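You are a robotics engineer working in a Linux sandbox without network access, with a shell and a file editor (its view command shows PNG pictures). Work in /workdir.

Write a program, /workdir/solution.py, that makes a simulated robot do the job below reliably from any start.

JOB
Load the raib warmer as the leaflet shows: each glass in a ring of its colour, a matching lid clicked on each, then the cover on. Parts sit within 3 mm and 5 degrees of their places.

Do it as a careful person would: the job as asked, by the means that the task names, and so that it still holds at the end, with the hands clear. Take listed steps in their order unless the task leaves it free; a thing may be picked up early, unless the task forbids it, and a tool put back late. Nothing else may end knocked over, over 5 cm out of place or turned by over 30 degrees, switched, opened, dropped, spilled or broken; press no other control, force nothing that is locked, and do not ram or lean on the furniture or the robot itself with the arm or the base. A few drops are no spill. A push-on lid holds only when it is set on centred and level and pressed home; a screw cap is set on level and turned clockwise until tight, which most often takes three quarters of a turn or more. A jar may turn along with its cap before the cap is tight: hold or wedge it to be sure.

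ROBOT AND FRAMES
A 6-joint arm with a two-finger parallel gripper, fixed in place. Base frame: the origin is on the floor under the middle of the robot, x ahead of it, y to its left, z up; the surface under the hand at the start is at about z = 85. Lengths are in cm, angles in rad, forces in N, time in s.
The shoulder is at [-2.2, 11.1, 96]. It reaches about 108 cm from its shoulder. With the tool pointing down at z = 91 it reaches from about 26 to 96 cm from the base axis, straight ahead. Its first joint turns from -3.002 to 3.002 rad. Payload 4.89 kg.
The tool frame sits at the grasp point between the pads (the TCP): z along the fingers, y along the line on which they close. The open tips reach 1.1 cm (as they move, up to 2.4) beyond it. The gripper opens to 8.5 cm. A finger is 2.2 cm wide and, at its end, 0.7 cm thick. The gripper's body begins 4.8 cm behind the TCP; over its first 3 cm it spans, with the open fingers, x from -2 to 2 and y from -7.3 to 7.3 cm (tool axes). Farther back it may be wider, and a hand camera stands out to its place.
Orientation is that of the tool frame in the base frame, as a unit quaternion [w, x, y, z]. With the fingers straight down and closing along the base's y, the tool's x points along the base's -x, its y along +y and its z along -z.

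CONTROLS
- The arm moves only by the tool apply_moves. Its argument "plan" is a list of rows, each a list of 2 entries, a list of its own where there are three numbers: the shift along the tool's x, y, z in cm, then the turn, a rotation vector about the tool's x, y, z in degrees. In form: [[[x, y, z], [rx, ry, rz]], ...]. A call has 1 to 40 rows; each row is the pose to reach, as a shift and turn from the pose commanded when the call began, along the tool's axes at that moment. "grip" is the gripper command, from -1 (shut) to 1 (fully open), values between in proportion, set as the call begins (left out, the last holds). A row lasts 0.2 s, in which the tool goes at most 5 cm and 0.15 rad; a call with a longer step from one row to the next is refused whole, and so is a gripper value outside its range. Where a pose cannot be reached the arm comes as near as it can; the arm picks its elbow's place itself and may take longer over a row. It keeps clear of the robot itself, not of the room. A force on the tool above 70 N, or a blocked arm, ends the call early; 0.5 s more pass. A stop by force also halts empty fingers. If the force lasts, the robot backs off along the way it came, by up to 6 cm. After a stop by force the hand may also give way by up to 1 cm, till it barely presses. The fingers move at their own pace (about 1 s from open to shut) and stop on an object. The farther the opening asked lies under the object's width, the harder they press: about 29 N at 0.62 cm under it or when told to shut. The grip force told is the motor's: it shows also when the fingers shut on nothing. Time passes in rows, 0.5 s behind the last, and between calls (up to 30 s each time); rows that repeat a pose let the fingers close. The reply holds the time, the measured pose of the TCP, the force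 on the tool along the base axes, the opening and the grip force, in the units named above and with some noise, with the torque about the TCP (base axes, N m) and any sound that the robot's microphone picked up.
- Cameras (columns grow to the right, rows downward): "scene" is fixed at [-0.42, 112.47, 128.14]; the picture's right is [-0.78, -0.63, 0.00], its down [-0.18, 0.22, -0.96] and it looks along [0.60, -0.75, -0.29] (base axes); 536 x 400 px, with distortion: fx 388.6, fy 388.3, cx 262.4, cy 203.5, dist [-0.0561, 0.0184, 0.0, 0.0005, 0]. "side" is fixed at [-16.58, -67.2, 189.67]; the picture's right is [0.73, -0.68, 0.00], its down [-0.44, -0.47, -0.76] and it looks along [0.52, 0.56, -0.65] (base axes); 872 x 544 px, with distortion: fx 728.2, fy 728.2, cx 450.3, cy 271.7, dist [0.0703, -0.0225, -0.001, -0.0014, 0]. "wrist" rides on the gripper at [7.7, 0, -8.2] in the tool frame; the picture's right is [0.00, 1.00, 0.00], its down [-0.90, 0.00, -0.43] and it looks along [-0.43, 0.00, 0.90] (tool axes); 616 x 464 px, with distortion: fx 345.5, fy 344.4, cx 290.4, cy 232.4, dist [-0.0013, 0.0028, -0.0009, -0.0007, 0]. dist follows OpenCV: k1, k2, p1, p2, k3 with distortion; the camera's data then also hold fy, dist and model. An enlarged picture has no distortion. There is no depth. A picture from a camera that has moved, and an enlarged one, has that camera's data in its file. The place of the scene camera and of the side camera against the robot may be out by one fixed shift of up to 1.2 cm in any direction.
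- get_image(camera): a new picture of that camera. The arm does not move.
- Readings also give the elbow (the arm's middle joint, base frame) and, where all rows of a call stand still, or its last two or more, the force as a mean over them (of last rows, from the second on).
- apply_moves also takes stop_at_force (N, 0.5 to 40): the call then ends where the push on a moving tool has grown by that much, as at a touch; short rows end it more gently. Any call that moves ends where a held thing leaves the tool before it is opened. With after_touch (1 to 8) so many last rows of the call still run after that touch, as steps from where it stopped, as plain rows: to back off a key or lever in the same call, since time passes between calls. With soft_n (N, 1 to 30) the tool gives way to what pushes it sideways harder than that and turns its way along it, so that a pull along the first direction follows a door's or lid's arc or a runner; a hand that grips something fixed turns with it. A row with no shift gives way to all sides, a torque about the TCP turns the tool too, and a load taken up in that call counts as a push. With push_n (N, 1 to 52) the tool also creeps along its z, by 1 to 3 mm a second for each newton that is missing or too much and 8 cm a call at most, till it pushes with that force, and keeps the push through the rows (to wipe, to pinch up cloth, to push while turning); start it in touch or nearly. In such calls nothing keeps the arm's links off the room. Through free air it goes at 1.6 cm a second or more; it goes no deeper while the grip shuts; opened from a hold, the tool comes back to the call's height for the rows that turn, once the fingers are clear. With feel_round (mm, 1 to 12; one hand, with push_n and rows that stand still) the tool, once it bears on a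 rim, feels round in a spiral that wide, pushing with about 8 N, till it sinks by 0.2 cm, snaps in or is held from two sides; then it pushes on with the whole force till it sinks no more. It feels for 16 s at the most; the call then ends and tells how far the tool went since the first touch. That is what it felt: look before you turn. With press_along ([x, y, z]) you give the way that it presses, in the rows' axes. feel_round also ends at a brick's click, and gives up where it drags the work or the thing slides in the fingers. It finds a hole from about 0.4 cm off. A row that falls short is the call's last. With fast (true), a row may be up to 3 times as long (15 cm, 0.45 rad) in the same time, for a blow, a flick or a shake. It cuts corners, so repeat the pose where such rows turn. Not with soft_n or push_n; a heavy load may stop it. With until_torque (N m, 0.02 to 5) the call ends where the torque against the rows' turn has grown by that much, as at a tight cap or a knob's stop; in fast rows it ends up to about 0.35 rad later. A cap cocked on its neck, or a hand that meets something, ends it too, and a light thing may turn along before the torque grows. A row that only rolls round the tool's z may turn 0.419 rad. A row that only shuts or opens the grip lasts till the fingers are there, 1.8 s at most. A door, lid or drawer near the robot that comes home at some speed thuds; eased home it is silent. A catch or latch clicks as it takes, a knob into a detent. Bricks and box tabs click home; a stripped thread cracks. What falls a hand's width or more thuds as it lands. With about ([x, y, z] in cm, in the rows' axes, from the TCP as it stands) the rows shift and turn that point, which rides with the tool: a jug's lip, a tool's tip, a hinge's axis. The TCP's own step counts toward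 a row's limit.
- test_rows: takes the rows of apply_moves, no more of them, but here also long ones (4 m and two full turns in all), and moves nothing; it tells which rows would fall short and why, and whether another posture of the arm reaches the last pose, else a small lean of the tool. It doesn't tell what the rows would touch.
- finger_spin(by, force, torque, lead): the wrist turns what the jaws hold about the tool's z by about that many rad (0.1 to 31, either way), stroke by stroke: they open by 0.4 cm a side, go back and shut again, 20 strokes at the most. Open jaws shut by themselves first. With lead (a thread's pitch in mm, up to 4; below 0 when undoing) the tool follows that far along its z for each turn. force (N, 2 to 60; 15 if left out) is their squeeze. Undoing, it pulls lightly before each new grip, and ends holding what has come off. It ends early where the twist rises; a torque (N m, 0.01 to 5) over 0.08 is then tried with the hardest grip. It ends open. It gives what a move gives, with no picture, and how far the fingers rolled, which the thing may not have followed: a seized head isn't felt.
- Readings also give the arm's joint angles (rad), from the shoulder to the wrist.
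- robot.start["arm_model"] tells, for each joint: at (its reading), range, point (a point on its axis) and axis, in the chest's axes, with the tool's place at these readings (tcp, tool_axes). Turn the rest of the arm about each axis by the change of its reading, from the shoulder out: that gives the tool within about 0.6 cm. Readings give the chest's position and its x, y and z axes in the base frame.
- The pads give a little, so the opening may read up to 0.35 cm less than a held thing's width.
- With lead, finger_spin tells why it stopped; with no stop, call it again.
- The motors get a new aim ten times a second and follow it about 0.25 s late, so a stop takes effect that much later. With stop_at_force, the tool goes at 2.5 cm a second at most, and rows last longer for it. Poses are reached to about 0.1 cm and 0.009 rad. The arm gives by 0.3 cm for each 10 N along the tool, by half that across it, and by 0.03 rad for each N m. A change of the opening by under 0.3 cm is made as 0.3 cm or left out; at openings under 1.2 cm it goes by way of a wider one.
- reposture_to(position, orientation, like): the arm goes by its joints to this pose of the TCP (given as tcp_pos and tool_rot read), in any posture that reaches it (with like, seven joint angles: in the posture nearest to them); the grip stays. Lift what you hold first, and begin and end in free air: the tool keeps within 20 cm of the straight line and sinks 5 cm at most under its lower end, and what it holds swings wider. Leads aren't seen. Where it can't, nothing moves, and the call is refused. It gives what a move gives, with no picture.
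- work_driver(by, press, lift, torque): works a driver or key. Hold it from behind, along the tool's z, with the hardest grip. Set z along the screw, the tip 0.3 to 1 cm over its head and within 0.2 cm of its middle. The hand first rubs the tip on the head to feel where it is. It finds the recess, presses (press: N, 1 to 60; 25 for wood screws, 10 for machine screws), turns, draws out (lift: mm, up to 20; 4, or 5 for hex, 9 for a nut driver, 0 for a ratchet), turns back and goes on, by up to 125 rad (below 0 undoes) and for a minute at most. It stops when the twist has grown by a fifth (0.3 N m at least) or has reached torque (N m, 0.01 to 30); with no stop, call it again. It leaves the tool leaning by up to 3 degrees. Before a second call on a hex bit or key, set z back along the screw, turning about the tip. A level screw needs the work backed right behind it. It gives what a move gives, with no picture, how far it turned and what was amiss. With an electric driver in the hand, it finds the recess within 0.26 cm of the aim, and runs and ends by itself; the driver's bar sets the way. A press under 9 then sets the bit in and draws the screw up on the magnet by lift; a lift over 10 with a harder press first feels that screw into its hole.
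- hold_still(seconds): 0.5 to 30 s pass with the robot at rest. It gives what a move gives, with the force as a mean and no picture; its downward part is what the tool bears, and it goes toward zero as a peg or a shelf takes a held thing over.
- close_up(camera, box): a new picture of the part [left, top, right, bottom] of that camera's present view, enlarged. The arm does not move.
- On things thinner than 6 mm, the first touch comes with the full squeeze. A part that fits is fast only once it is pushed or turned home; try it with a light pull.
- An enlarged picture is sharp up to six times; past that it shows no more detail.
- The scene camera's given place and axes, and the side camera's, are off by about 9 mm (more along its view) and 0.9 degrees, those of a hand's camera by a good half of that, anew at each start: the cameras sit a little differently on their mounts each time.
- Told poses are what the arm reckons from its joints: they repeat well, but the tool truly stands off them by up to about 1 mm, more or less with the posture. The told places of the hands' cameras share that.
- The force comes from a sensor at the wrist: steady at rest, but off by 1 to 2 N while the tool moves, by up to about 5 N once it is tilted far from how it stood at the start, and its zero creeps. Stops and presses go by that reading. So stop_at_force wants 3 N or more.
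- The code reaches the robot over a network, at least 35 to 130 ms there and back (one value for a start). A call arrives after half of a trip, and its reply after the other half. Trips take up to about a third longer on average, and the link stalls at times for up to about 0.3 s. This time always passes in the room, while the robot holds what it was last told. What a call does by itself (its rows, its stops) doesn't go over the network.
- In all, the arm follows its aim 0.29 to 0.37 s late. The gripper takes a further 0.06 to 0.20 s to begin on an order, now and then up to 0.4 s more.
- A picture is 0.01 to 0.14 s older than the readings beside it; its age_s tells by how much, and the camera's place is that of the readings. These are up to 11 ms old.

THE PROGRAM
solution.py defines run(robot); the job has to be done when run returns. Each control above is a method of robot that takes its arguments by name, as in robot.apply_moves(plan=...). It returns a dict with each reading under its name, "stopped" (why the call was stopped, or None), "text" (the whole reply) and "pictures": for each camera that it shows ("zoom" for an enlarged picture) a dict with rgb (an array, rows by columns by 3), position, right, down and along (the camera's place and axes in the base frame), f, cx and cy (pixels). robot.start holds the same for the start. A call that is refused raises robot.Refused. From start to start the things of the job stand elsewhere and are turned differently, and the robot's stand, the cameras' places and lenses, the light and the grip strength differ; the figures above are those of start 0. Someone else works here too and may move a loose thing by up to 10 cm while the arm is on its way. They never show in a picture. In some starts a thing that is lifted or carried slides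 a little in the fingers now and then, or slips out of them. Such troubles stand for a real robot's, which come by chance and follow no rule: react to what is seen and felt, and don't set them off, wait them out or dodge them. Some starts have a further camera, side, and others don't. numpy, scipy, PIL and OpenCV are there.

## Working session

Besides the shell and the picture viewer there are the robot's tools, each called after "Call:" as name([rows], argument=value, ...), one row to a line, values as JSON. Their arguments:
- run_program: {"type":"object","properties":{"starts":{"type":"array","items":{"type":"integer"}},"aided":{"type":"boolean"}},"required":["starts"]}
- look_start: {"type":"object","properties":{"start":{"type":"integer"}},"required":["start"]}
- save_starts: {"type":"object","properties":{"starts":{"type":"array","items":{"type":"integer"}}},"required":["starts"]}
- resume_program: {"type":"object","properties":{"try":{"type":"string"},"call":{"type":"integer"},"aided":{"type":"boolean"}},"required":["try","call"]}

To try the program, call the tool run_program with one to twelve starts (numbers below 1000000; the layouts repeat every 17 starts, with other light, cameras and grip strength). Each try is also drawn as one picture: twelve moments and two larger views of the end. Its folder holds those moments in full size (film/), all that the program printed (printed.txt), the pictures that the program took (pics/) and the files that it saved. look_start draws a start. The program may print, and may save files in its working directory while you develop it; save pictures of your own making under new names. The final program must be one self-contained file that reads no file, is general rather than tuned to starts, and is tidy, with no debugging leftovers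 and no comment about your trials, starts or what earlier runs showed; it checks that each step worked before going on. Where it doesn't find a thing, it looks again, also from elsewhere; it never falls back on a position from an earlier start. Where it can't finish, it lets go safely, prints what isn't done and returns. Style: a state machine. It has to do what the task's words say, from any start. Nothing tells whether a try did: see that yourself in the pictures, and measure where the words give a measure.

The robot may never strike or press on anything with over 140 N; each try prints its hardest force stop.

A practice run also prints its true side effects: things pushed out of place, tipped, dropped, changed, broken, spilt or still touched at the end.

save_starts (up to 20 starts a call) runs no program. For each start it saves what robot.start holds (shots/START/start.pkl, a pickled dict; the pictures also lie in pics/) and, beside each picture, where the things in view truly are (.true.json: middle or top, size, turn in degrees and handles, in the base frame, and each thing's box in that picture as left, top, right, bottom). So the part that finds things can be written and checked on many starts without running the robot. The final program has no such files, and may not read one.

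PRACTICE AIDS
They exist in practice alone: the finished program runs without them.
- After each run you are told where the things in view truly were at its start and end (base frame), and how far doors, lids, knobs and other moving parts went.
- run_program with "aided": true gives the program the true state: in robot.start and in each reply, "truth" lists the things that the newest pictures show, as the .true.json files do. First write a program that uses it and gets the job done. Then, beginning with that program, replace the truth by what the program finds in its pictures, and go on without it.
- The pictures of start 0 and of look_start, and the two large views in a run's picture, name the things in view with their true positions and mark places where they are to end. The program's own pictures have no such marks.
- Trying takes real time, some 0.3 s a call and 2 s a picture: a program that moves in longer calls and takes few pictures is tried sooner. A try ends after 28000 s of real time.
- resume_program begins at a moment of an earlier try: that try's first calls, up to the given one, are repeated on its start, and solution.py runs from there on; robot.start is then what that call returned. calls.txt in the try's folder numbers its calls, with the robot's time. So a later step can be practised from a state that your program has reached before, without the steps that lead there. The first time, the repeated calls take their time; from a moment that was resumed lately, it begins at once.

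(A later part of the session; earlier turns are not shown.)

```bash
cd /workdir && wc -l src/*.py && cat src/a_geometry.py src/b_hand.py
```

```text
  129 src/a_geometry.py
   32 src/b_hand.py
  311 src/c_vision.py
  290 src/d_find.py
  134 src/e_arm.py
  113 src/f_plan.py
  526 src/g_job.py
 1535 total
"""Loads the raib warmer: the glasses into their rings, a lid clicked on each, then the cover.

Everything is found with the hand's camera, whose mount is first calibrated on the warmer's
rings. A state machine then fetches, sets and checks one part after another in the leaflet's
order. Lengths are in cm, angles in rad, forces in N.
"""
import copy
from collections import Counter
from dataclasses import dataclass, field, replace

import cv2
import numpy as np
from scipy.spatial.transform import Rotation

# The parts. Heights are counted from a part's foot.
SIZE = {'glass': (2.3, 6.2), 'lid': (2.5, 1.3), 'cover': (10.95, 10.1), 'warmer': (11.6, 4.6), 'lids': (9.4, 9.9)}
KNOB_RADIUS, DOME_HEIGHT = 1.7, 7.6
WARMER_FLOOR, WARMER_RIM = 3.2, 4.0
RING_PITCH, RING_RADIUS, RING_TOP = 6.92, 2.77, 4.5
LID_SEAT, HOLLOW_RADIUS = 5.4, 2.07
BOARD_THICKNESS = 1.2
ROUGH_COUNTER = 85.0

UP = np.array([0.0, 0.0, 1.0])
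DOWN = np.diag([-1.0, 1.0, -1.0])


# ---------------------------------------------------------------- geometry

def unit(v):
    return v / max(np.linalg.norm(v), 1e-9)


def turn(vector):
    """The rotation matrix of a rotation vector."""
    return cv2.Rodrigues(np.asarray(vector, float))[0]


def heading(angle):
    return np.array([np.cos(angle), np.sin(angle), 0.0])


def bearing(v):
    return float(np.arctan2(v[1], v[0]))


def angle_between(a, b):
    return float(np.arccos(np.clip(unit(a) @ unit(b), -1, 1)))


def flat_distance(a, b):
    return float(np.hypot(a[0] - b[0], a[1] - b[1]))


def at_height(point, z):
    return np.array([point[0], point[1], z])


def frame_along(axis):
    """A right-handed frame whose third column is the axis."""
    x = unit(np.cross([0.0, 1.0, 0.0] if abs(axis[1]) < 0.9 else [1.0, 0.0, 0.0], axis))
    return np.column_stack([x, np.cross(axis, x), axis])


@dataclass
class Pose:
    position: np.ndarray
    axes: np.ndarray

    def apply(self, points):
        return points @ self.axes.T + self.position

    def local(self, points):
        return (points - self.position) @ self.axes

    def __matmul__(self, other):
        return Pose(self.apply(other.position), self.axes @ other.axes)

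    def inverse(self):
        return Pose(-self.position @ self.axes, self.axes.T)

    def shifted(self, by):
        return Pose(self.position + by, self.axes)

    @property
    def axis(self):
        return self.axes[:, 2]


def name_of(kind, colour):
    return f'{colour} {kind}' if kind in ('glass', 'lid') else kind


@dataclass(eq=False)
class Thing:
    """A part. Its pose has the origin in the middle of its foot and z toward its top."""
    kind: str
    pose: Pose
    colour: str = ''
    views: list = field(default_factory=list)
    support: float = 0.0

    @property
    def name(self):
        return name_of(self.kind, self.colour)

    @property
    def middle(self):
        return self.pose.apply(UP * SIZE[self.kind][1] / 2)

    @property
    def top(self):
        return self.pose.apply(UP * SIZE[self.kind][1])

    @property
    def tilt(self):
        return angle_between(self.pose.axis, UP)

    @property
    def lying(self):
        return self.kind == 'glass' and 1.0 < self.tilt < 2.2

    @property
    def lowest(self):
        radius, height = SIZE[self.kind]
        return self.middle[2] - radius * np.sin(self.tilt) - height / 2 * abs(np.cos(self.tilt))

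    def turned_over(self):
        return replace(self, pose=Pose(self.top, self.pose.axes * [1, -1, -1]))


# ---------------------------------------------------------------- the hand's shape

FULL_GAP = 8.5
CAMERA = np.array([7.7, 0.0, -8.2])


def tip_reach(gap):
    """How far the fingertips reach beyond the TCP at this opening."""
    return float(np.interp(gap, [2.5, 4.71, 5.53, 6.84, 8.5], [2.38, 2.13, 2.0, 1.67, 1.07]))


def hand_boxes(gap):
    """Boxes in the tool frame that enclose the hand: the fingers' come first, the camera's last."""
    tip, inner = tip_reach(gap), gap / 2
    finger = [((-1.1, 1.1), (inner, inner + 0.8), (tip - 1.0, tip)),
              ((-1.1, 1.1), (inner, inner + 1.4), (tip - 3.8, tip - 1.0)),
              ((-1.5, 1.5), (inner, inner + 3.2), (tip - 5.8, tip - 3.8))]
    mirrored = [(x, (-y[1], -y[0]), z) for x, y, z in finger]
    width = max(inner + 3.2, 6.9)
    return finger + mirrored + [((-2.0, 2.0), (-width, width), (-9.8, tip - 5.8)),
                                ((-3.9, 3.9), (-4.3, 4.3), (-16.0, -6.6)),
                                ((-5.6, -3.9), (-1.8, 1.8), (-12.0, -7.6)),
                                ((3.9, 9.6), (-2.4, 2.4), (-12.5, -7.2))]


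def box_points(box, spacing):
    """Points on the surface of a box."""
    lines = [np.linspace(low, high, max(2, int(np.ceil((high - low) / spacing)) + 1)) for low, high in box]
    grid = np.stack(np.meshgrid(*lines), -1).reshape(-1, 3)
    return grid[np.any((grid == grid.min(0)) | (grid == grid.max(0)), axis=1)]
```

```bash
cd /workdir && cat src/c_vision.py
```

```text
# ---------------------------------------------------------------- pictures

def sample(image, pixels, outside=np.nan):
    pixels = pixels.astype(np.float32)
    return cv2.remap(image, pixels[..., 0], pixels[..., 1], cv2.INTER_LINEAR,
                     borderMode=cv2.BORDER_CONSTANT, borderValue=(outside,) * 4)


def told_pose(picture):
    u, _, vt = np.linalg.svd(np.array([picture['right'], picture['down'], picture['along']], float).T)
    return Pose(np.array(picture['position'], float), u @ vt)


class View:
    """A picture of the hand's camera with what the hand hides set to NaN."""

    def __init__(self, picture, mount, tool, gap):
        self.told = told_pose(picture)
        self.focal = np.array([picture['f'], picture.get('fy', picture['f'])], float)
        self.centre = np.array([picture['cx'], picture['cy']], float)
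        self.distortion = np.array(picture.get('dist', np.zeros(5)), float)
        self.whole = cv2.GaussianBlur(np.asarray(picture['rgb'], np.float32), (0, 0), 0.7) + 8
        self.tool, self.gap = tool, gap
        self.set_mount(mount)

    def set_mount(self, mount):
        """Corrects the told place of the camera by a shift and a turn in its own axes."""
        self.camera = self.told @ Pose(mount[:3], turn(mount[3:]))
        self.image = self.whole.copy()
        for box in hand_boxes(self.gap)[:7]:
            self.hide(self.tool.apply(box_points(box, 99)))

    def without(self, things):
        """This view with the things hidden too."""
        view = copy.copy(self)
        view.image = self.image.copy()
        for thing in things:
            view.hide(rim_points(thing))
        return view

    def hide(self, points):
        hull = cv2.convexHull(np.int32(self.project(points)))
        mask = np.zeros(self.image.shape[:2], np.uint8)
        cv2.fillConvexPoly(mask, hull, 1)
        self.image[cv2.dilate(mask, np.ones((5, 5), np.uint8)) > 0] = np.nan

    def project(self, points):
        q = self.camera.local(points)
        depth = np.maximum(q[..., 2], 0.5)
        x, y = q[..., 0] / depth, q[..., 1] / depth
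        k1, k2, p1, p2, k3 = self.distortion
        r2 = np.minimum(x * x + y * y, 3)
        k = 1 + r2 * (k1 + r2 * (k2 + r2 * k3))
        return np.stack([x * k + 2 * p1 * x * y + p2 * (r2 + 2 * x * x),
                         y * k + p1 * (r2 + 2 * y * y) + 2 * p2 * x * y], -1) * self.focal + self.centre

    def colours_at(self, points):
        """Log RGB at the given places."""
        return np.log(sample(self.image, self.project(np.atleast_2d(points))[None])[0])

    def shows(self, point):
        return bool(np.isfinite(self.colours_at(point)).all())

    def carried_to(self, point, z):
        """Where the line of sight through a point meets the level z."""
        sight = point - self.camera.position
        return self.camera.position + sight * (z - self.camera.position[2]) / sight[2]

    def from_above(self, z, cell, reach=45.0):
        """The picture laid out on the level z: its log RGB, and the place of each of them."""
        middle = self.carried_to(self.camera.apply(np.array([0.0, -0.15, 1.0])), z)
        steps = np.arange(-reach, reach, cell)
        x, y = np.meshgrid(middle[0] + steps, middle[1] + steps)
        places = np.dstack([x, y, np.full_like(x, z)])
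        return np.log(sample(self.image, self.project(places))), places


# ---------------------------------------------------------------- outlines

def arc(eye, radius, height, side='all', step=0.4, slack=0.0):
    """Outline rows of a circle: all of it, or its side near to or far from the eye."""
    count = int(2 * np.pi * radius / step)
    angles = (np.arange(count) + 0.5) * 2 * np.pi / count - np.pi
    near = np.cos(angles) * np.hypot(eye[0], eye[1]) > radius
    angles = bearing(eye) + {'all': angles, 'near': angles[near], 'far': angles[~near]}[side]
    cos, sin, zero = np.cos(angles), np.sin(angles), np.zeros(len(angles))
    return np.column_stack([radius * cos, radius * sin, height + zero, -sin, cos, zero, zero, slack + zero])


def flanks(eye, radius, low, high, step=0.4, slack=0.0):
    """Outline rows of the two straight sides of a cylinder's silhouette."""
    distance = np.hypot(eye[0], eye[1])
    return np.array([[*at_height(radius * heading(bearing(eye) + side * np.arccos(radius / distance)), z), 0, 0, side, 0, slack]
                     for side in (-1, 1) for z in np.arange(low + step / 2, high, step) if distance > radius]).reshape(-1, 8)


def drum(eye, radius, low, high):
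    """The edges of a solid cylinder that the eye sees."""
    return [arc(eye, radius, high, 'all' if eye[2] > high else 'near'),
            arc(eye, radius, low, 'all' if eye[2] < low else 'near'), flanks(eye, radius, low, high)]


def ring_centre(index):
    """The foot of a ring in the warmer's frame: 0 to 5 go round from a green one, 6 is the middle."""
    return (RING_PITCH if index < 6 else 0.0) * heading(index * np.pi / 3) + UP * WARMER_FLOOR


def ring_colour(index):
    return 'white' if index == 6 else ('green', 'pink')[index % 2]


def moved(rows, by, sense=0):
    return rows + [*by, 0, 0, 0, sense, 0]


def glass_edges(eye, upright):
    """The edges of a glass: its clear wall and lip, and the filling behind them."""
    slant = angle_between(eye - UP * 6.2, UP)
    if upright and slant < 1.35 and np.linalg.norm(eye) < 18:
        return [arc(eye, 1.92, 6.2, 'near', 0.25), arc(eye, 1.92, 5.7, 'far', 0.25), arc(eye, 2.08, 6.2),
                flanks(eye, 2.21, 0.3, 5.0, slack=0.1), arc(eye, 2.1, 0.3, 'near', 0.2, 0.02),
                arc(eye, 2.28, 0.03, 'near', 0.2, 0.02)]
    if upright and slant < 0.9:
        mouth = np.interp(eye[2], [16, 30], [1.92, 2.03])  # from afar, the lip's two edges blur into one
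        return [arc(eye, mouth, 6.2, 'near', 0.25), arc(eye, 1.92, 5.7, 'far', 0.25), arc(eye, 2.08, 6.2, 'far'),
                arc(eye, 2.25, 0.0, 'near'), flanks(eye, 2.28, 0.0, 5.0)]
    foot, mouth = ('all' if in_sight else 'near' for in_sight in (eye[2] < 0, eye[2] > 6.2))
    return [flanks(eye, 2.21, 0.3, 5.0, slack=0.1), flanks(eye, 2.0, 5.4, 5.9, 0.17, 0.1), arc(eye, 2.2, 0.15, foot, slack=0.14),
            arc(eye, 1.92, 5.72, mouth, slack=0.04), arc(eye, 2.04, 6.2, mouth, slack=0.06)]


def outline(view, kind, pose):
    """The edges of a part that the view has, in the part's frame, as rows of point, tangent, sense and slack.

    The sense is +1 or -1 where the inside is known to be redder or greener than the outside, else 0.
    The slack is how far off the point the edge may show.
    """
    eye = pose.local(view.camera.position)
    if kind == 'warmer':
        edges = [arc(eye, 11.55, WARMER_RIM, step=0.8)]
        for index in range(6):
            centre = at_height(ring_centre(index), 0)
            edges += [moved(arc(eye - centre, RING_RADIUS, height, side), centre, index % 2 * 2 - 1)
                      for height, side in ((RING_TOP, 'far'), (WARMER_FLOOR, 'near'))]
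    elif kind == 'glass':
        edges = glass_edges(eye, pose.axis[2] > 0.5)
    elif kind == 'lid':
        edges = drum(eye, 2.48, 0.0, 1.27) + [arc(eye, HOLLOW_RADIUS, 0.0)] * bool(eye[2] < 0)
    elif kind == 'lids':
        edges = [moved(arc(eye - centre, 2.48, LID_SEAT + 1.27), centre) for centre in map(ring_centre, range(7))]
    elif kind == 'hollow':
        edges = [arc(eye, HOLLOW_RADIUS, 0.0 if eye[2] < 0 else 1.27)]
    else:
        edges = [arc(eye, 1.63, 10.03, step=0.15), arc(eye, 10.95, 0.0, 'near', 0.8),
                 arc(eye, 10.95, 0.65, 'far', 0.8), arc(eye, 10.6, 0.65, 'near', 0.8), arc(eye, 10.6, 0.0, 'far', 0.8)]
    return np.vstack(edges)


def shrunk(values, by):
    return np.sign(values) * np.maximum(np.abs(values) - by, 0)


def pictured(view, pose, rows):
    """The points of an outline, their pixels, and the ways along and across the outline in the picture."""
    points = pose.apply(rows[:, :3])
    pixels = view.project(points)
    along = view.project(pose.apply(rows[:, :3] + 0.01 * rows[:, 3:6])) - pixels
    along /= np.linalg.norm(along, axis=1, keepdims=True) + 1e-9
    return points, pixels, along, np.column_stack([-along[:, 1], along[:, 0]])


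def scan(view, things, reach):
    """The things, each shifted sideways to where its outline meets the most edges, the best first."""
    smooth = cv2.GaussianBlur(np.log(view.image), (0, 0), 1.2)
    down, right = np.gradient(smooth, axis=(0, 1))
    slopes = np.dstack([(a * b).sum(2) for a, b in ((right, right), (right, down), (down, down))])
    steps = np.arange(-reach, reach + 0.01, 0.35)
    shifts = np.array([[x, y, 0.0] for x in steps for y in steps if np.hypot(x, y) < reach])
    rated = []
    for thing in things:
        points, _, _, across = pictured(view, thing.pose, outline(view, thing.kind, thing.pose))
        weights = np.column_stack([across[:, 0] ** 2, 2 * across.prod(1), across[:, 1] ** 2])
        strength = np.sqrt(np.abs((sample(slopes, view.project(points + shifts[:, None])) * weights).sum(2)))
        merits = np.nan_to_num(strength / (strength + 0.03), nan=0.3).mean(1)
        rated.append((merits.max(), replace(thing, pose=thing.pose.shifted(shifts[merits.argmax()]))))
    return [thing for _, thing in sorted(rated, key=lambda pair: -pair[0])]


def match_edges(view, kind, pose, reach):
    """Looks across the part's outline for edges in the picture, about reach cm to either side.

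    Gives, for each point of the outline in view, the point, the shift of it that moves its image
    across the outline by one pixel (as a gradient), the pixels to the edge and the edge's strength.
    """
    rows = outline(view, kind, pose)
    points, pixels, along, across = pictured(view, pose, rows)
    q = view.camera.local(points)
    scale = view.focal[0] / np.maximum(q[:, 2], 1.0)
    spread, slack = max(reach * np.median(scale), 1.0), rows[:, 7] * scale
    width = np.ceil(2 * spread + np.median(slack))
    steps = np.arange(-width - 1.5, width + 1.6, 0.5)
    line = pixels[:, None] + steps[None, :, None] * across[:, None]
    profile = sum(sample(view.image, line + side * along[:, None]) for side in (-1.2, 0.0, 1.2)) / 3
    brightness = np.nan_to_num(profile, nan=100.0).mean((1, 2), keepdims=True)
    drop = (profile[:, :-4] - profile[:, 4:]) / brightness
    strength = np.where(rows[:, 6:7] == 0, np.linalg.norm(drop, axis=2), rows[:, 6:7] * (drop[..., 0] - drop[..., 1]))
    seen = np.isfinite(strength[:, strength.shape[1] // 2])
    strength = np.maximum(np.nan_to_num(strength, nan=9.0), 0)
    before, here, after = strength[:, :-2], strength[:, 1:-1], strength[:, 2:]
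    offsets = steps[3:-3]
    peak = (here >= before) & (here > after) & (here < 9.0)
    merit = peak * here / (here + 0.2) * np.exp(-0.5 * (shrunk(offsets, slack[:, None]) / spread) ** 2)
    best = (np.arange(len(rows)), merit.argmax(1))
    bend = np.minimum(before[best] - 2 * here[best] + after[best], -1e-6)
    offset = shrunk(offsets[best[1]] + 0.25 * np.clip((before[best] - after[best]) / bend, -1, 1), slack)
    depth_term = -(across * q[:, :2]).sum(1) / np.maximum(q[:, 2], 1.0)
    gradient = scale[:, None] * np.column_stack([across, depth_term]) @ view.camera.axes.T
    return points[seen], gradient[seen], offset[seen], (here[best] * peak[best])[seen]


def edge_support(view, kind, pose):
    """The share of the outline that lies on edges of the picture; NaN if too little is in view."""
    _, gradient, offset, strength = match_edges(view, kind, pose, 0.05)
    if len(offset) < (0.15 if kind in ('warmer', 'lids') else 0.4) * len(outline(view, kind, pose)):
        return np.nan
    tolerance = np.maximum(1.0, 0.07 * np.linalg.norm(gradient, axis=1))
    return float(np.mean((np.abs(offset) < tolerance) * np.clip((strength - 0.03) / 0.05, 0, 1)))


def freedoms(shifts=(), turns=()):
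    """The ways in which a fit may move a part, each as long as it is likely to go."""
    return np.array([[*shift, 0, 0, 0] for shift in shifts] + [[0, 0, 0, *way] for way in turns], float)


def edge_equations(view, kind, pose, reach):
    """Weighted linear equations for the shift and the turn that bring the outline onto the edges."""
    points, gradient, offset, strength = match_edges(view, kind, pose, reach)
    spread = np.maximum(0.6 * reach * np.linalg.norm(gradient, axis=1), 0.6)
    weight = np.sqrt(np.clip((strength - 0.02) / 0.1, 0, 1) / (1 + (offset / spread) ** 2)) / (3 * spread)
    return points, gradient * weight[:, None], offset * weight


def fit(thing, views, ways, reaches=(0.5, 0.4, 0.3, 0.2, 0.12, 0.08, 0.05, 0.05)):
    """The thing, moved in the given ways so that its outline lies on the edges in the views."""
    start, pivot = thing.pose, thing.middle
    amounts, pose = np.zeros(len(ways)), thing.pose
    for reach in reaches:
        rows, targets = [np.eye(len(ways))], [-amounts]
        for view in views:
            points, gradient, offset = edge_equations(view, thing.kind, pose, reach)
            arm = points - pivot - (amounts @ ways)[:3]
            rows.append(np.hstack([gradient, np.cross(arm, gradient)]) @ ways.T)
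            targets.append(offset)
        amounts = amounts + np.linalg.lstsq(np.vstack(rows), np.concatenate(targets), rcond=None)[0]
        motion = amounts @ ways
        spin = turn(motion[3:])
        pose = Pose(pivot + motion[:3] + spin @ (start.position - pivot), spin @ start.axes)
    return replace(thing, pose=pose)


# ---------------------------------------------------------------- the warmer

def spot_warmer(view, counter):
    """The warmer by the pattern of its green and pink rings, or None."""
    cell = 0.3
    colours, places = view.from_above(counter + BOARD_THICKNESS + RING_TOP, cell)
    red, green, blue = np.nan_to_num(colours).transpose(2, 0, 1)
    tints = [np.clip((np.minimum(green - red, green - blue) - 0.05) / 0.2, 0, 1),
             np.clip(np.minimum(red - green - 0.3, 4 * (blue - green + 0.05)) / 0.3, 0, 1)]
    radius = np.hypot(*np.meshgrid(np.arange(-12, 13) * cell, np.arange(-12, 13) * cell))
    wall, hole = np.abs(radius - 2.55) < 0.4, radius < 1.0
    rings = [np.clip(cv2.filter2D(tint, -1, wall / wall.sum() - 0.7 * hole / hole.sum()), 0, 0.5) for tint in tints]
    best, found = 1.6, None
    for yaw in np.radians(np.arange(0, 120, 3)):
        shifts = [np.round(-RING_PITCH * heading(yaw + index * np.pi / 3) / cell).astype(int) for index in range(6)]
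        votes = sum(np.roll(rings[index % 2], (dy, dx), (0, 1)) for index, (dx, dy, _) in enumerate(shifts))
        if votes.max() > best:
            best = votes.max()
            found = Thing('warmer', Pose(places.reshape(-1, 3)[votes.argmax()] - UP * RING_TOP, turn(UP * yaw)))
    return found


def calibrate(views, sightings):
    """The camera's mount and the warmer that explain the rings in all views at once."""
    mount, pose = np.zeros(6), sightings[0].pose
    spread = np.array([1.0] * 3 + [0.02] * 3 + [99.0, 99.0, 0.5, 9.0])
    tops = np.array([at_height(ring_centre(index), RING_TOP) for index in range(6)])
    spotted = [view.project(seen.pose.apply(tops)) for view, seen in zip(views, sightings)]
    level = pose.position[2]
    for reach in (None, None, None, 0.4, 0.3, 0.2, 0.15, 0.1, 0.08, 0.05, 0.05, 0.05):
        rows, targets = [np.diag(1 / spread)], [-np.r_[mount, 0, 0, pose.position[2] - level, 0] / spread]
        for view, pixels in zip(views, spotted):
            if reach is None:
                points = pose.apply(tops)
                miss = min((np.roll(pixels, by, 0) - view.project(points) for by in (0, 2, 4)), key=np.linalg.norm)
                slopes = np.stack([view.project(points + 0.01 * way) - view.project(points) for way in np.eye(3)], -1)
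                points, gradient, offset = points.repeat(2, 0), slopes.reshape(-1, 3) / 0.03, miss.ravel() / 3
            else:
                points, gradient, offset = edge_equations(view, 'warmer', pose, reach)
            rows.append(np.hstack([-gradient @ view.told.axes,
                                   -np.cross(points - view.camera.position, gradient) @ view.told.axes,
                                   gradient, np.cross(points - pose.position, gradient)[:, 2:]]))
            targets.append(offset)
        step = np.linalg.lstsq(np.vstack(rows), np.concatenate(targets), rcond=None)[0]
        mount, pose = mount + step[:6], Pose(pose.position + step[6:9], turn(UP * step[9]) @ pose.axes)
        for view in views:
            view.set_mount(mount)
    support = np.nanmean([edge_support(view, 'warmer', pose) for view in views])
    return mount, Thing('warmer', pose, support=support)
```

```bash
cd /workdir && cat src/d_find.py src/e_arm.py
```

```text
# ---------------------------------------------------------------- the counter and the board

def tints(colours):
    """Log RGB as redness, blueness and brightness."""
    red, green, blue = np.moveaxis(colours, -1, 0)
    return red - green, blue - green, green


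def counter_colour(views):
    """The log RGB of the grey counter, against which all colours are told."""
    colours = np.log(np.vstack([view.image[::4, ::4].reshape(-1, 3) for view in views]))
    red, blue, bright = tints(colours)
    return np.median(colours[(np.abs(red - 0.1) < 0.14) & (np.abs(blue + 0.13) < 0.13) & (bright > 4.6)], axis=0)


def best_run(values):
    """The sum, first index and end of the stretch of the values with the greatest sum."""
    sums = np.r_[0, np.cumsum(values - 0.01)]
    gains = sums - np.minimum.accumulate(sums)
    end = int(gains.argmax())
    return gains[end], int(sums[:end + 1].argmin()), end


class Ground:
    """A map of where the pictures showed bare counter, the wooden board, or something else."""
    CELL = 0.5

    def __init__(self, warmer, white):
        self.white = white
        self.counter = warmer.pose.position[2] - BOARD_THICKNESS
        self.centre = at_height(warmer.pose.position, self.counter)
        steps = np.arange(-75, 75, self.CELL)
        x, y = np.meshgrid(steps, steps)
        self.places = np.dstack([x, y, 0 * x]) + self.centre
        self.seen, self.wood, self.bare = (np.zeros(x.shape) for _ in range(3))
        self.board, self.board_half = None, None

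    def add(self, view):
        sight = self.places - view.camera.position
        steep = np.hypot(sight[..., 0], sight[..., 1]) < -1.2 * sight[..., 2]
        red, blue, bright = tints(np.log(sample(view.image, view.project(self.places))) - self.white)
        self.seen += steep & np.isfinite(red)
        self.bare += steep & (np.hypot(red, blue) < 0.09) & (np.abs(bright + 0.15) < 0.45)
        red, blue, bright = tints(np.log(sample(view.image, view.project(self.places + UP * BOARD_THICKNESS))) - self.white)
        self.wood += steep & (np.abs(red - 0.24) < 0.13) & (np.abs(blue + 0.35) < 0.15) & (bright > -1.1)

    def fit_board(self):
        """Fits the rectangle of the board; its x axis runs along it, its y axis away from the robot."""
        offsets = self.places - self.centre
        under_warmer = np.hypot(offsets[..., 0], offsets[..., 1]) < SIZE['warmer'][0] + 1
        used = (self.wood + self.bare > 0) & ~under_warmer
        points, votes = offsets[used], np.where(self.wood[used] >= self.bare[used], 1.0, -0.5)

        def stretch(direction, chosen):
            bins = np.round((points[chosen] @ direction + 110) / 0.25).astype(int)
            total, first, end = best_run(np.bincount(bins, votes[chosen], 880))
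            return total, (first - 0.5) * 0.25 - 110, (end - 0.5) * 0.25 - 110

        def strip(yaw):
            across = heading(yaw + np.pi / 2)
            return stretch(across, np.abs(points @ across) < 24)

        yaw = max(np.radians(np.arange(0, 180, 3)), key=lambda angle: strip(angle)[0])
        yaw = max(yaw + np.radians(np.arange(-3, 3, 0.2)), key=lambda angle: strip(angle)[0])
        yaw += np.pi * (heading(yaw + np.pi / 2) @ self.centre < 0)
        _, right, left = strip(yaw)
        sideways = points @ heading(yaw + np.pi / 2)
        _, back, front = stretch(heading(yaw), (sideways > right) & (sideways < left))
        self.board = Pose(self.centre, turn(UP * yaw)) @ Pose(np.array([back + front, right + left, 0]) / 2, np.eye(3))
        self.board_half = np.array([front - back, left - right]) / 2

    def off_board(self, points):
        """How far points lie outside the board's rectangle; below zero on it."""
        return (np.abs(self.board.local(points)[..., :2]) - self.board_half).max(-1)

    def behind(self, points):
        """How far points reach into the room behind the board, where tall things stand."""
        points = self.board.local(points)
        return (points[..., 1] - self.board_half[1] - np.interp(points[..., 2], [20, 32], [0, 11])).max()

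    def level(self, point):
        return self.counter + (BOARD_THICKNESS if self.off_board(point) < 0 else 0.0)


# ---------------------------------------------------------------- finding the parts

# Log RGB against the counter: of a part's top, and of a filling behind its glass wall.
PAINT = {('glass', 'white'): (0.42, 0.42, 0.40), ('glass', 'pink'): (0.43, 0.12, 0.23),
         ('glass', 'green'): (0.18, 0.31, -0.02), ('wall', 'white'): (0.3, 0.3, 0.29),
         ('wall', 'pink'): (0.27, 0.06, 0.14), ('wall', 'green'): (0.1, 0.22, 0.03),
         ('lid', 'white'): (0.40, 0.41, 0.43), ('lid', 'pink'): (0.33, -0.5, -0.1),
         ('lid', 'green'): (-0.7, -0.05, -0.56), ('cover', ''): (-0.45, -0.3, -0.18)}
SIDEWAYS = np.eye(3)[:2]
# Shares of an outline that lie on edges, from which on a part counts as seen, as likely and as sure.
SEEN, LIKELY, SURE = 0.5, 0.6, 0.7


def face(thing):
    """Which face of the part shows its colour from above, and points on it."""
    if thing.lying:
        return 'wall', thing.pose.apply(np.outer(np.linspace(1.5, 4.5, 9), UP)) + UP * 1.5
    radius, height = {'glass': (1.0, 5.7), 'lid': (1.5, 1.3), 'cover': (0.9, 10.1)}[thing.kind]
    overturned = thing.kind == 'glass' and thing.tilt > 2
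    points = [at_height(radius * heading(angle), 0.0 if overturned else height) for angle in np.arange(9) * 0.7]
    return 'wall' if overturned else thing.kind, thing.pose.apply(np.array(points))


def paint_misfits(colour, white):
    """How unlike each paint a colour is, allowing for shade, sheen and an overexposed picture."""
    gain, sheen = (v.reshape(-1, 1) for v in np.meshgrid(np.arange(-0.9, 0.35, 0.05), np.arange(0, 0.5, 0.06)))
    misfits = {}
    for key, paint in PAINT.items():
        shown = np.minimum(white + gain + np.log((1 - sheen) * np.exp(paint) + sheen * 1.3), np.log(263))
        misfits[key] = np.min(np.linalg.norm(shown - colour, axis=1) + 0.06 * np.abs(gain[:, 0]) + 0.08 * sheen[:, 0])
    return misfits


def paint_of(thing, views, white):
    """The colour's name that suits the thing best in these views, and its misfit."""
    shown, points = face(thing)
    colours = [view.colours_at(points) for view in views]
    misfits = [paint_misfits(np.nanmedian(c, axis=0), white) for c in colours if np.isfinite(c[:, 0]).sum() > 3]
    if not misfits:
        return '', np.inf
    means = {colour: np.median([m[kind, colour] for m in misfits]) for kind, colour in PAINT if kind == shown}
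    return min(means.items(), key=lambda item: item[1])


def blobs(view, ground):
    """Places, on a level just over the counter, of even patches that stand out all round."""
    cell = 0.25
    colours, places = view.from_above(ground.counter + 4, cell, 36)
    red, blue, bright = tints(colours)
    image = np.dstack([red, blue, 0.6 * bright])
    hidden = np.isnan(red)
    filled = np.nan_to_num(image)
    disc = cv2.getStructuringElement(cv2.MORPH_ELLIPSE, (9, 9)).astype(np.float32)
    smooth = cv2.GaussianBlur(filled, (0, 0), 0.8)
    mean = cv2.filter2D(smooth, -1, disc / disc.sum())
    unevenness = np.sqrt(np.abs(cv2.filter2D(smooth ** 2, -1, disc / disc.sum()) - mean ** 2).sum(2))
    smooth[hidden] = np.nan
    shifts = [np.round(3.2 * heading(angle) / cell).astype(int) for angle in np.arange(12) * np.pi / 6]
    contrasts = np.sort([np.linalg.norm(np.roll(smooth, shift[:2], (0, 1)) - mean, axis=2) for shift in shifts], axis=0)
    score = np.nan_to_num(contrasts[2] + 0 * contrasts[6]) / (unevenness + 0.04)
    score[cv2.dilate(np.uint8(hidden), np.uint8(disc)) > 0] = 0
    peaks = (score > 1.0) & (score == cv2.dilate(score, np.ones((13, 13), np.uint8)))
    return list(zip(score[peaks], places[peaks], cv2.medianBlur(np.nan_to_num(colours), 5)[peaks]))


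def ways_of(thing):
    """How a fit may move a part that rests somewhere."""
    shifts = [*SIDEWAYS * 3.0, UP * 0.7]
    if thing.kind == 'lid':
        return freedoms(shifts, SIDEWAYS * 0.3)
    if thing.lying:
        return freedoms(shifts, [UP * 0.5, unit(np.cross(UP, thing.pose.axis)) * 0.05])
    return freedoms(shifts, SIDEWAYS * 0.02)


def mean_support(views, kind, pose):
    supports = np.array([edge_support(view, kind, pose) for view in views])
    return float(np.nanmean(supports)) if np.isfinite(supports).any() else 0.0


def best_fit(thing, views, ways, tries, enough=0.85):
    """The fit that begins at the thing, or a clearly better one that begins shifted and turned by one of the tries."""
    fits = []
    for motion in [np.zeros(6), *tries, *-tries]:
        spin = turn(motion[3:])
        start = Pose(thing.middle + motion[:3] + spin @ (thing.pose.position - thing.middle), spin @ thing.pose.axes)
        fitted = fit(replace(thing, pose=start), views, ways, (0.3, 0.2, 0.15, 0.1, 0.07, 0.05, 0.05))
        fits.append(replace(fitted, support=mean_support(views, thing.kind, fitted.pose)))
        if fits[-1].support > enough:
            break
    return max(fits, key=lambda fitted: fitted.support + (1 - enough) / 3 * (fitted is fits[0]))


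def right_way_round(thing, views):
    """The thing; a lid is turned over if the views show its hollow on the other side."""
    votes = [(edge_support(view, 'hollow', thing.pose) - 0.55) * np.sign(thing.pose.local(view.camera.position)[2])
             for view in views if thing.kind == 'lid']
    return thing.turned_over() if np.nansum(votes) > 0 else thing


def refine(thing, views, ground):
    """The part's pose from these views; a part that stands flat on the ground is put exactly so."""
    if thing.kind == 'lid':
        tries = freedoms([UP * 0.4], SIDEWAYS * 0.3)
    elif thing.lying:
        tries = freedoms([thing.pose.axis * 0.5, UP * 0.4], [UP * 0.15])
    else:
        tries = freedoms(SIDEWAYS * 0.25)
    thing = best_fit(thing, views, ways_of(thing), tries)
    flat = replace(thing, pose=Pose(at_height(thing.middle, ground.level(thing.middle)), np.eye(3)))
    if abs(thing.pose.axis[2]) > 0.95 and abs(thing.middle[2] - flat.middle[2]) < 0.5:
        flat = flat.turned_over() if thing.pose.axis[2] < 0 else flat
        flat = best_fit(flat, views, freedoms(SIDEWAYS), freedoms(SIDEWAYS * 0.2))
        if flat.support > thing.support - 0.15:
            return flat
    return thing


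def refine_both_ways(thing, views, ground):
    """As refine, for a part of which it is not known where its top is."""
    fits = [refine(start, views, ground) for start in (thing, thing.turned_over())]
    return right_way_round(max(fits, key=lambda fitted: fitted.support), views)


def middles(view, place, height, ground, perches):
    """Where a point seen at the place may be, this high over a perch (its top and its radius), or else the ground."""
    if not perches:
        return [view.carried_to(place, ground.level(view.carried_to(place, ground.counter + height + 0.6)) + height)]
    perched = [(view.carried_to(place, top[2] + height), top, radius) for top, radius in perches]
    return [point for point, top, radius in perched if flat_distance(point, top) < radius]


def standing_guesses(kind, view, place, ground, perches):
    face = {'glass': 5.9, 'lid': 1.0, 'cover': 10.0}[kind]
    return [Thing(kind, Pose(point - UP * face, np.eye(3))) for point in middles(view, place, face, ground, perches)]


def lying_guesses(view, place, ground, perches):
    radius, height = SIZE['glass']
    guesses = [Thing('glass', Pose(point - height / 2 * heading(angle), frame_along(heading(angle))))
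               for point in middles(view, place, radius, ground, perches) for angle in np.arange(12) * np.pi / 12]
    return [either for guess in scan(view, guesses, 3.2)[:2] for either in (guess, guess.turned_over())] if guesses else []


def judge(thing, views, ground):
    """The thing with its colour, the views that show it and how well they do."""
    rated = [(edge_support(view, thing.kind, thing.pose), view) for view in views]
    rated = sorted((pair for pair in rated if np.isfinite(pair[0])), key=lambda pair: -pair[0])
    if not rated:
        return replace(thing, views=[], support=0.0)
    showing = [view for support, view in rated if support > 0.7 * rated[0][0]][:4]
    colour, misfit = paint_of(thing, showing, ground.white)
    support = np.mean([support for support, _ in rated[:3]]) - 3 * max(misfit - 0.08, 0) - 0.1 * thing.lying
    return replace(thing, colour=colour, views=showing, support=float(support))


def nearest_views(views, point, count=4):
    return sorted((view for view in views if view.shows(point)),
                  key=lambda view: np.linalg.norm(view.camera.position - point))[:count]


def try_guesses(guesses, view, views, ground):
    """What becomes of the guesses that suit one view best, when they are fitted to the other views too."""
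    rough = [judge(fit(guess, [view], ways_of(guess), (0.5, 0.4, 0.25, 0.12)), [view], ground) for guess in guesses]
    found = []
    for guess in sorted(rough, key=lambda thing: -thing.support)[:3]:
        if guess.support > 0.35 and not any(thing.support > SURE for thing in found):
            near = nearest_views(views, guess.middle)
            thing = judge(fit(guess, near, ways_of(guess)), near, ground)
            if thing.support > 0.4:
                found.append(judge(refine(thing, thing.views[:3], ground), near, ground))
    return found


def distinct(things):
    """The things, the best supported first, without those that take the room of a better one."""
    kept = []
    for thing in sorted(things, key=lambda thing: -thing.support):
        if all(np.linalg.norm(thing.top - other.top) > 3.0 and np.linalg.norm(thing.middle - other.middle) > 3.0
               for other in kept):
            kept.append(thing)
    return kept


def find_things(views, ground, names, searched, possible, perches=()):
    """The possible parts that the views show at the searched places; the search ends when all names are found."""
    found = []
    spots = [(score, place, colour, view) for view in views if names for score, place, colour in blobs(view, ground)]
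    for _, place, colour, view in sorted(spots, key=lambda spot: -spot[0]):
        sure = [thing for thing in found if thing.support > SURE]
        missing = Counter(names) - Counter(thing.name for thing in sure)
        if not searched(place) or any(flat_distance(view.carried_to(place, point[2]), point) < 2.4 for thing in sure
                                      for point in (thing.top, thing.middle, thing.pose.position)):
            continue
        paints = [paint for paint, misfit in paint_misfits(colour, ground.white).items() if misfit < 0.16]
        kinds = sorted({kind for kind, colour in paints if name_of(kind, colour) in missing})
        guesses = [guess for kind in kinds for guess in standing_guesses(kind, view, place, ground, perches)]
        new = try_guesses(filter(possible, guesses), view, views, ground)
        if (any(kind == 'wall' and name_of('glass', colour) in missing for kind, colour in paints)
                and not any(thing.support > SURE for thing in new)):
            new += try_guesses(filter(possible, lying_guesses(view, place, ground, perches)), view, views, ground)
        found = distinct(found + [thing for thing in new
                                  if thing.support > SEEN and searched(thing.middle) and possible(thing)])
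    return found


# ---------------------------------------------------------------- the arm

UPPER_ARM, FOREARM, SIDE_OFFSET, WRIST_LINK, TOOL_LENGTH = 42.5, 39.2, 13.3, 10.0, 24.2
SHORTEST_REACH, LONGEST_REACH, ROLL_LIMIT = 20.0, 80.6, 2.98


class Trouble(Exception):
    """A step did not go as it should."""


class Arm:
    """Moves the tool, and knows which poses the arm reaches with its elbow up."""

    def __init__(self, robot):
        self.robot = robot
        self.shoulder = np.array(robot.start['chest position'], float) + robot.start['arm_model']['point'][0]
        self.take(robot.start)
        self.tool_from_camera = told_pose(robot.start['pictures']['wrist']).inverse() @ self.pose

    def take(self, reply):
        w, x, y, z = reply['tool_rot']
        self.pose = Pose(np.array(reply['tcp_pos'], float), Rotation.from_quat([x, y, z, w]).as_matrix())
        self.gap = reply['finger_gap']
        self.reply = reply

    def posture(self, pose):
        """First joint, distance and height of the forearm's end, and the wrist's pitch, swing and roll."""
        wrist = pose.position - TOOL_LENGTH * pose.axis - self.shoulder
        swivel = bearing(wrist) - np.arcsin(min(SIDE_OFFSET / np.hypot(wrist[0], wrist[1]), 1.0))
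        ahead, left = heading(swivel), heading(swivel + np.pi / 2)
        link = unit(np.cross(pose.axis, left))
        end = wrist - WRIST_LINK * link
        roll = np.arctan2(pose.axes[:, 0] @ np.cross(link, pose.axis), -pose.axes[:, 0] @ link)
        return np.array([swivel, end @ ahead, end[2], np.arctan2(link[2], link @ ahead),
                         angle_between(pose.axis, left), roll])

    def pose_of(self, posture):
        swivel, distance, height, pitch, swing, roll = posture
        ahead, left = heading(swivel), heading(swivel + np.pi / 2)
        link = np.cos(pitch) * ahead + np.sin(pitch) * UP
        axis = np.cos(swing) * left + np.sin(swing) * np.cross(left, link)
        x = np.sin(roll) * np.cross(link, axis) - np.cos(roll) * link
        wrist = self.shoulder + distance * ahead + height * UP + SIDE_OFFSET * left + WRIST_LINK * link
        return Pose(wrist + TOOL_LENGTH * axis, np.column_stack([x, np.cross(axis, x), axis]))

    def reaches(self, pose):
        _, distance, height, _, swing, roll = self.posture(pose)
        return (distance > SHORTEST_REACH and np.hypot(distance, height) < LONGEST_REACH and abs(roll) < ROLL_LIMIT
                and abs(swing - np.pi / 2) < 1.15)

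    def within_reach(self, pose):
        """The pose, moved toward the robot or away from it as far as the arm's length asks."""
        swivel, distance, height = self.posture(pose)[:3]
        farthest = np.sqrt((LONGEST_REACH + 0.3) ** 2 - height ** 2)
        return pose.shifted((np.clip(distance, SHORTEST_REACH - 0.3, farthest) - distance) * heading(swivel))

    def links(self, pose):
        """Centres of balls, 4.5 cm in radius, that fill the wrist and the forearm."""
        swivel, distance, height, pitch = self.posture(pose)[:4]
        ahead, left = heading(swivel), heading(swivel + np.pi / 2)
        link = np.cos(pitch) * ahead + np.sin(pitch) * UP
        span = np.hypot(distance, height)
        rise = np.arctan2(height, distance) + np.arccos(
            np.clip((span ** 2 + UPPER_ARM ** 2 - FOREARM ** 2) / (2 * span * UPPER_ARM), -1, 1))
        elbow = self.shoulder + UPPER_ARM * (np.cos(rise) * ahead + np.sin(rise) * UP)
        end = self.shoulder + distance * ahead + height * UP
        corner = end + SIDE_OFFSET * left
        return np.vstack([np.linspace(elbow, end, 10), np.linspace(end - 3 * left, corner, 5),
                          np.linspace(corner - 3 * link, corner + WRIST_LINK * link, 4),
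                          np.linspace(corner + WRIST_LINK * link, pose.position - 16 * pose.axis, 3)])

    def follow(self, poses, **options):
        """Goes through the poses, with the rows cut to length. True if nothing stopped the tool."""
        path = [self.pose]
        for pose in poses:
            step = path[-1].inverse() @ pose
            spin = Rotation.from_matrix(step.axes).as_rotvec()
            count = int(max(np.linalg.norm(step.position) / 4.2, np.linalg.norm(spin) / 0.13)) + 1
            path += [path[-1] @ Pose(step.position * share, turn(spin * share))
                     for share in np.arange(1, count + 1) / count]
        for first in range(1, len(path), 22):
            steps = [self.pose.inverse() @ pose for pose in path[first:first + 22]]
            plan = [[step.position.tolist(), Rotation.from_matrix(step.axes).as_rotvec(degrees=True).tolist()]
                    for step in steps]
            self.take(self.robot.apply_moves(plan=plan, **options))
            if self.reply['stopped']:
                return False
            if np.linalg.norm(path[first:first + 22][-1].position - self.pose.position) > 3:
                raise Trouble('the arm fell short of its way')
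        return True

    def move(self, *poses, warily=False):
        """Goes through free air and comes to rest; warily, it stops at a light touch."""
        if not self.follow([*poses, poses[-1]], **({'stop_at_force': 7} if warily else {})):
            raise Trouble(f"the arm was stopped ({self.reply['stopped']})")

    def rise(self, by):
        self.move(self.within_reach(self.pose.shifted(UP * by)))

    def feel_down(self, pose, force, gently):
        """Lowers the tool to the pose, the last cm of the way gently. True if it met something."""
        gently = min(gently, self.pose.position[2] - pose.position[2])
        heights = np.linspace(gently, 0, int(np.clip(gently / 0.15, 1, 17)) + 1)
        return not self.follow([pose.shifted(UP * height) for height in heights], stop_at_force=force)

    def feel_round(self, force):
        """Feels round for the opening on whose rim the held part bears, and pushes it in."""
        self.take(self.robot.apply_moves(plan=[[[0, 0, 0], [0, 0, 0]]] * 2, push_n=force, feel_round=4,
                                         press_along=(-UP @ self.pose.axes).tolist()))

    def way_to(self, goal):
        """Poses along the straight line to the goal, on which the wrist's joints turn evenly."""
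        first, last = self.posture(self.pose), self.posture(goal)
        count = int(max(np.linalg.norm(goal.position - self.pose.position) / 3.5, np.abs(last - first)[3:].sum() / 0.11))
        for share in np.linspace(0, 1, count + 2):
            position = self.pose.position + share * (goal.position - self.pose.position)
            posture = first + share * (last - first)
            posture[0] = self.posture(Pose(position, self.pose_of(posture).axes))[0]
            yield Pose(position, self.pose_of(posture).axes)

    def picture(self):
        """A picture of the hand's camera, whose place also tells where the tool has settled."""
        picture = self.robot.get_image(camera='wrist')['pictures']['wrist']
        self.pose = told_pose(picture) @ self.tool_from_camera
        return picture

    def set_gap(self, gap):
        self.take(self.robot.apply_moves(plan=[[[0, 0, 0], [0, 0, 0]]], grip=min(2 * gap / FULL_GAP - 1, 1.0)))

    def heard(self, *sounds):
        return any(line.startswith('heard') and sound in line
                   for line in self.reply['text'].split('\n') for sound in sounds)
```

```bash
cd /workdir && cat src/f_plan.py
```

```text
# ---------------------------------------------------------------- where the hand fits

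GRIP_WIDTH = {'glass': 4.6, 'lid': 5.0, 'cover': 3.4}
HOVER = 7.5
MOST_LEAN, MOST_SHORTFALL = 1.16, 1.5
# The greatest angles between the tool and a part's axis at which the part can go straight into its
# place, at which it can be set down to end upright, and at which it can be laid on its side.
PITCHES = {'glass': (0.45, 0.9, 2.42), 'lid': (0.75, 2.25), 'cover': (0.45, 0.7)}
# The tilts at which a part may be let go, the best first. From 65 degrees a lid tips onto its foot.
PARKING_TILTS = {'glass': (0, 90, 180), 'lid': (0, 40, 55, 60, 65, 180), 'cover': (0,)}


def hand_points(gap):
    """Points on the fingers, and on the rest of the hand."""
    boxes = hand_boxes(gap)
    return (np.vstack([box_points(box, 0.8) for box in boxes[:6]]),
            np.vstack([box_points(box, 1.8) for box in boxes[6:]]))


def solids(things):
    """The things as cylinders: rows of foot, axis, radius and height."""
    return np.array([[*thing.pose.position, *thing.pose.axis, *size] for thing in things for size in drums(thing.kind)])


def drums(kind):
    radius, height = SIZE[kind]
    return [(radius, DOME_HEIGHT), (KNOB_RADIUS, height)] if kind == 'cover' else [(radius, height)]


def rim_points(thing):
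    """Points round the foot and the top of a thing."""
    return thing.pose.apply(np.array([at_height(radius * heading(angle), z) for radius, height in drums(thing.kind)
                                      for z in (0, height) for angle in np.arange(16) * np.pi / 8]))


def gap_to(points, cylinders):
    """The least distance from the points to the cylinders; below zero inside one."""
    offsets = points[:, None] - cylinders[:, :3]
    along = np.einsum('pcx,cx->pc', offsets, cylinders[:, 3:6])
    out = np.sqrt(np.abs(np.einsum('pcx,pcx->pc', offsets, offsets) - along ** 2)) - cylinders[:, 6]
    over = np.abs(along - cylinders[:, 7] / 2) - cylinders[:, 7] / 2
    return np.where((out > 0) & (over > 0), np.hypot(out, over), np.maximum(out, over)).min()


def grasps(thing):
    """Tool poses that take the thing across its axis, the fingers closing on a level line."""
    thing = thing.turned_over() if thing.pose.axis[2] < -0.7 else thing
    axis = thing.pose.axis
    level = unit(np.cross(UP, axis)) if thing.tilt > 0.03 else unit(np.cross(axis, [1.0, 0.0, 0.0]))
    base = Pose(thing.pose.position, np.column_stack([np.cross(level, axis), level, axis]))
    tip = tip_reach(GRIP_WIDTH[thing.kind])
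    for pitch in np.radians(np.arange(-150, 151, 5)):
        axes = turn([0, pitch, 0]) @ DOWN
        if thing.kind == 'lid' and thing.tilt < 0.8:
            position = -axes @ [np.clip(-1.2 * pitch, -0.6, 0.6), 0, tip - 0.55]
            position[2] = 0.2 + tip * np.cos(pitch) + 1.1 * abs(np.sin(pitch))
        else:
            height = {'glass': 4.25 - 0.4 * abs(pitch), 'lid': 0.65, 'cover': 9.3 + 0.5 * abs(pitch)}[thing.kind]
            position = UP * height - axes[:, 2] * (tip - 1.2)
        for spin in np.radians(np.arange(0, 360, 10)):
            tool = base @ Pose(np.zeros(3), turn(UP * spin)) @ Pose(position, axes)
            if abs(tool.axes[2, 1]) < 0.2 and angle_between(tool.axis, -UP) < MOST_LEAN:
                yield tool


def resting(kind, spot, tilt):
    """The pose of a part that touches the level of the spot, over it, tipped about the y axis."""
    radius, height = SIZE[kind]
    axes = turn([0.0, tilt, 0.0])
    return Pose(spot + UP * (radius * abs(np.sin(tilt)) + height / 2 * abs(np.cos(tilt))) - axes[:, 2] * height / 2, axes)


class Planner:
    """Chooses among tool poses the one that is in reach and keeps the hand and the arm clearest."""

    def __init__(self, arm, ground, things, gap):
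        self.arm, self.ground = arm, ground
        self.cylinders = solids(things)
        self.fingers, self.body = hand_points(gap)

    def over_ground(self, points):
        height = points[:, 2] - self.ground.counter
        return np.minimum(height, np.maximum(self.ground.off_board(points), height - BOARD_THICKNESS)).min()

    def shortfall(self, tool):
        """By how much the hand and the arm come nearer to something than they should."""
        fingers, body, links = tool.apply(self.fingers), tool.apply(self.body), self.arm.links(tool)
        room = [gap_to(fingers, self.cylinders) - 0.5, self.over_ground(fingers) - 0.2,
                gap_to(body, self.cylinders) - 1.0, self.over_ground(body) - 1.0,
                gap_to(links, self.cylinders) - 5.5, self.over_ground(links) - 5.5]
        return -sum(min(gap, 0) for gap in room)

    def overhang(self, tool):
        """How much farther than the work the hand reaches behind the board or past its ends, where other things stand."""
        points = tool.apply(np.vstack([self.fingers, self.body]))
        local, work = self.ground.board.local(points), self.ground.board.local(tool.position)
        past_ends = np.abs(local[:, 0]) - max(self.ground.board_half[0], abs(work[0]) + 2) - 0.3 * local[:, 2]
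        return max(self.ground.behind(points) - max(self.ground.behind(tool.position) + 3.5, 0), past_ends.max(), 0)

    def best(self, options):
        """Of pairs of tool pose and cost, the best pose and its shortfall."""
        least, choice = np.inf, (None, np.inf)
        for tool, cost in sorted(options, key=lambda option: option[1]):
            if cost >= least:
                break
            if self.arm.reaches(tool) and self.arm.reaches(tool.shifted(UP * 4)):
                shortfall = self.shortfall(tool)
                cost += 4 * shortfall + 0.4 * self.overhang(tool) + 0.1 * abs(self.arm.posture(tool)[5])
                if cost < least:
                    least, choice = cost, (tool, shortfall)
        return choice
```

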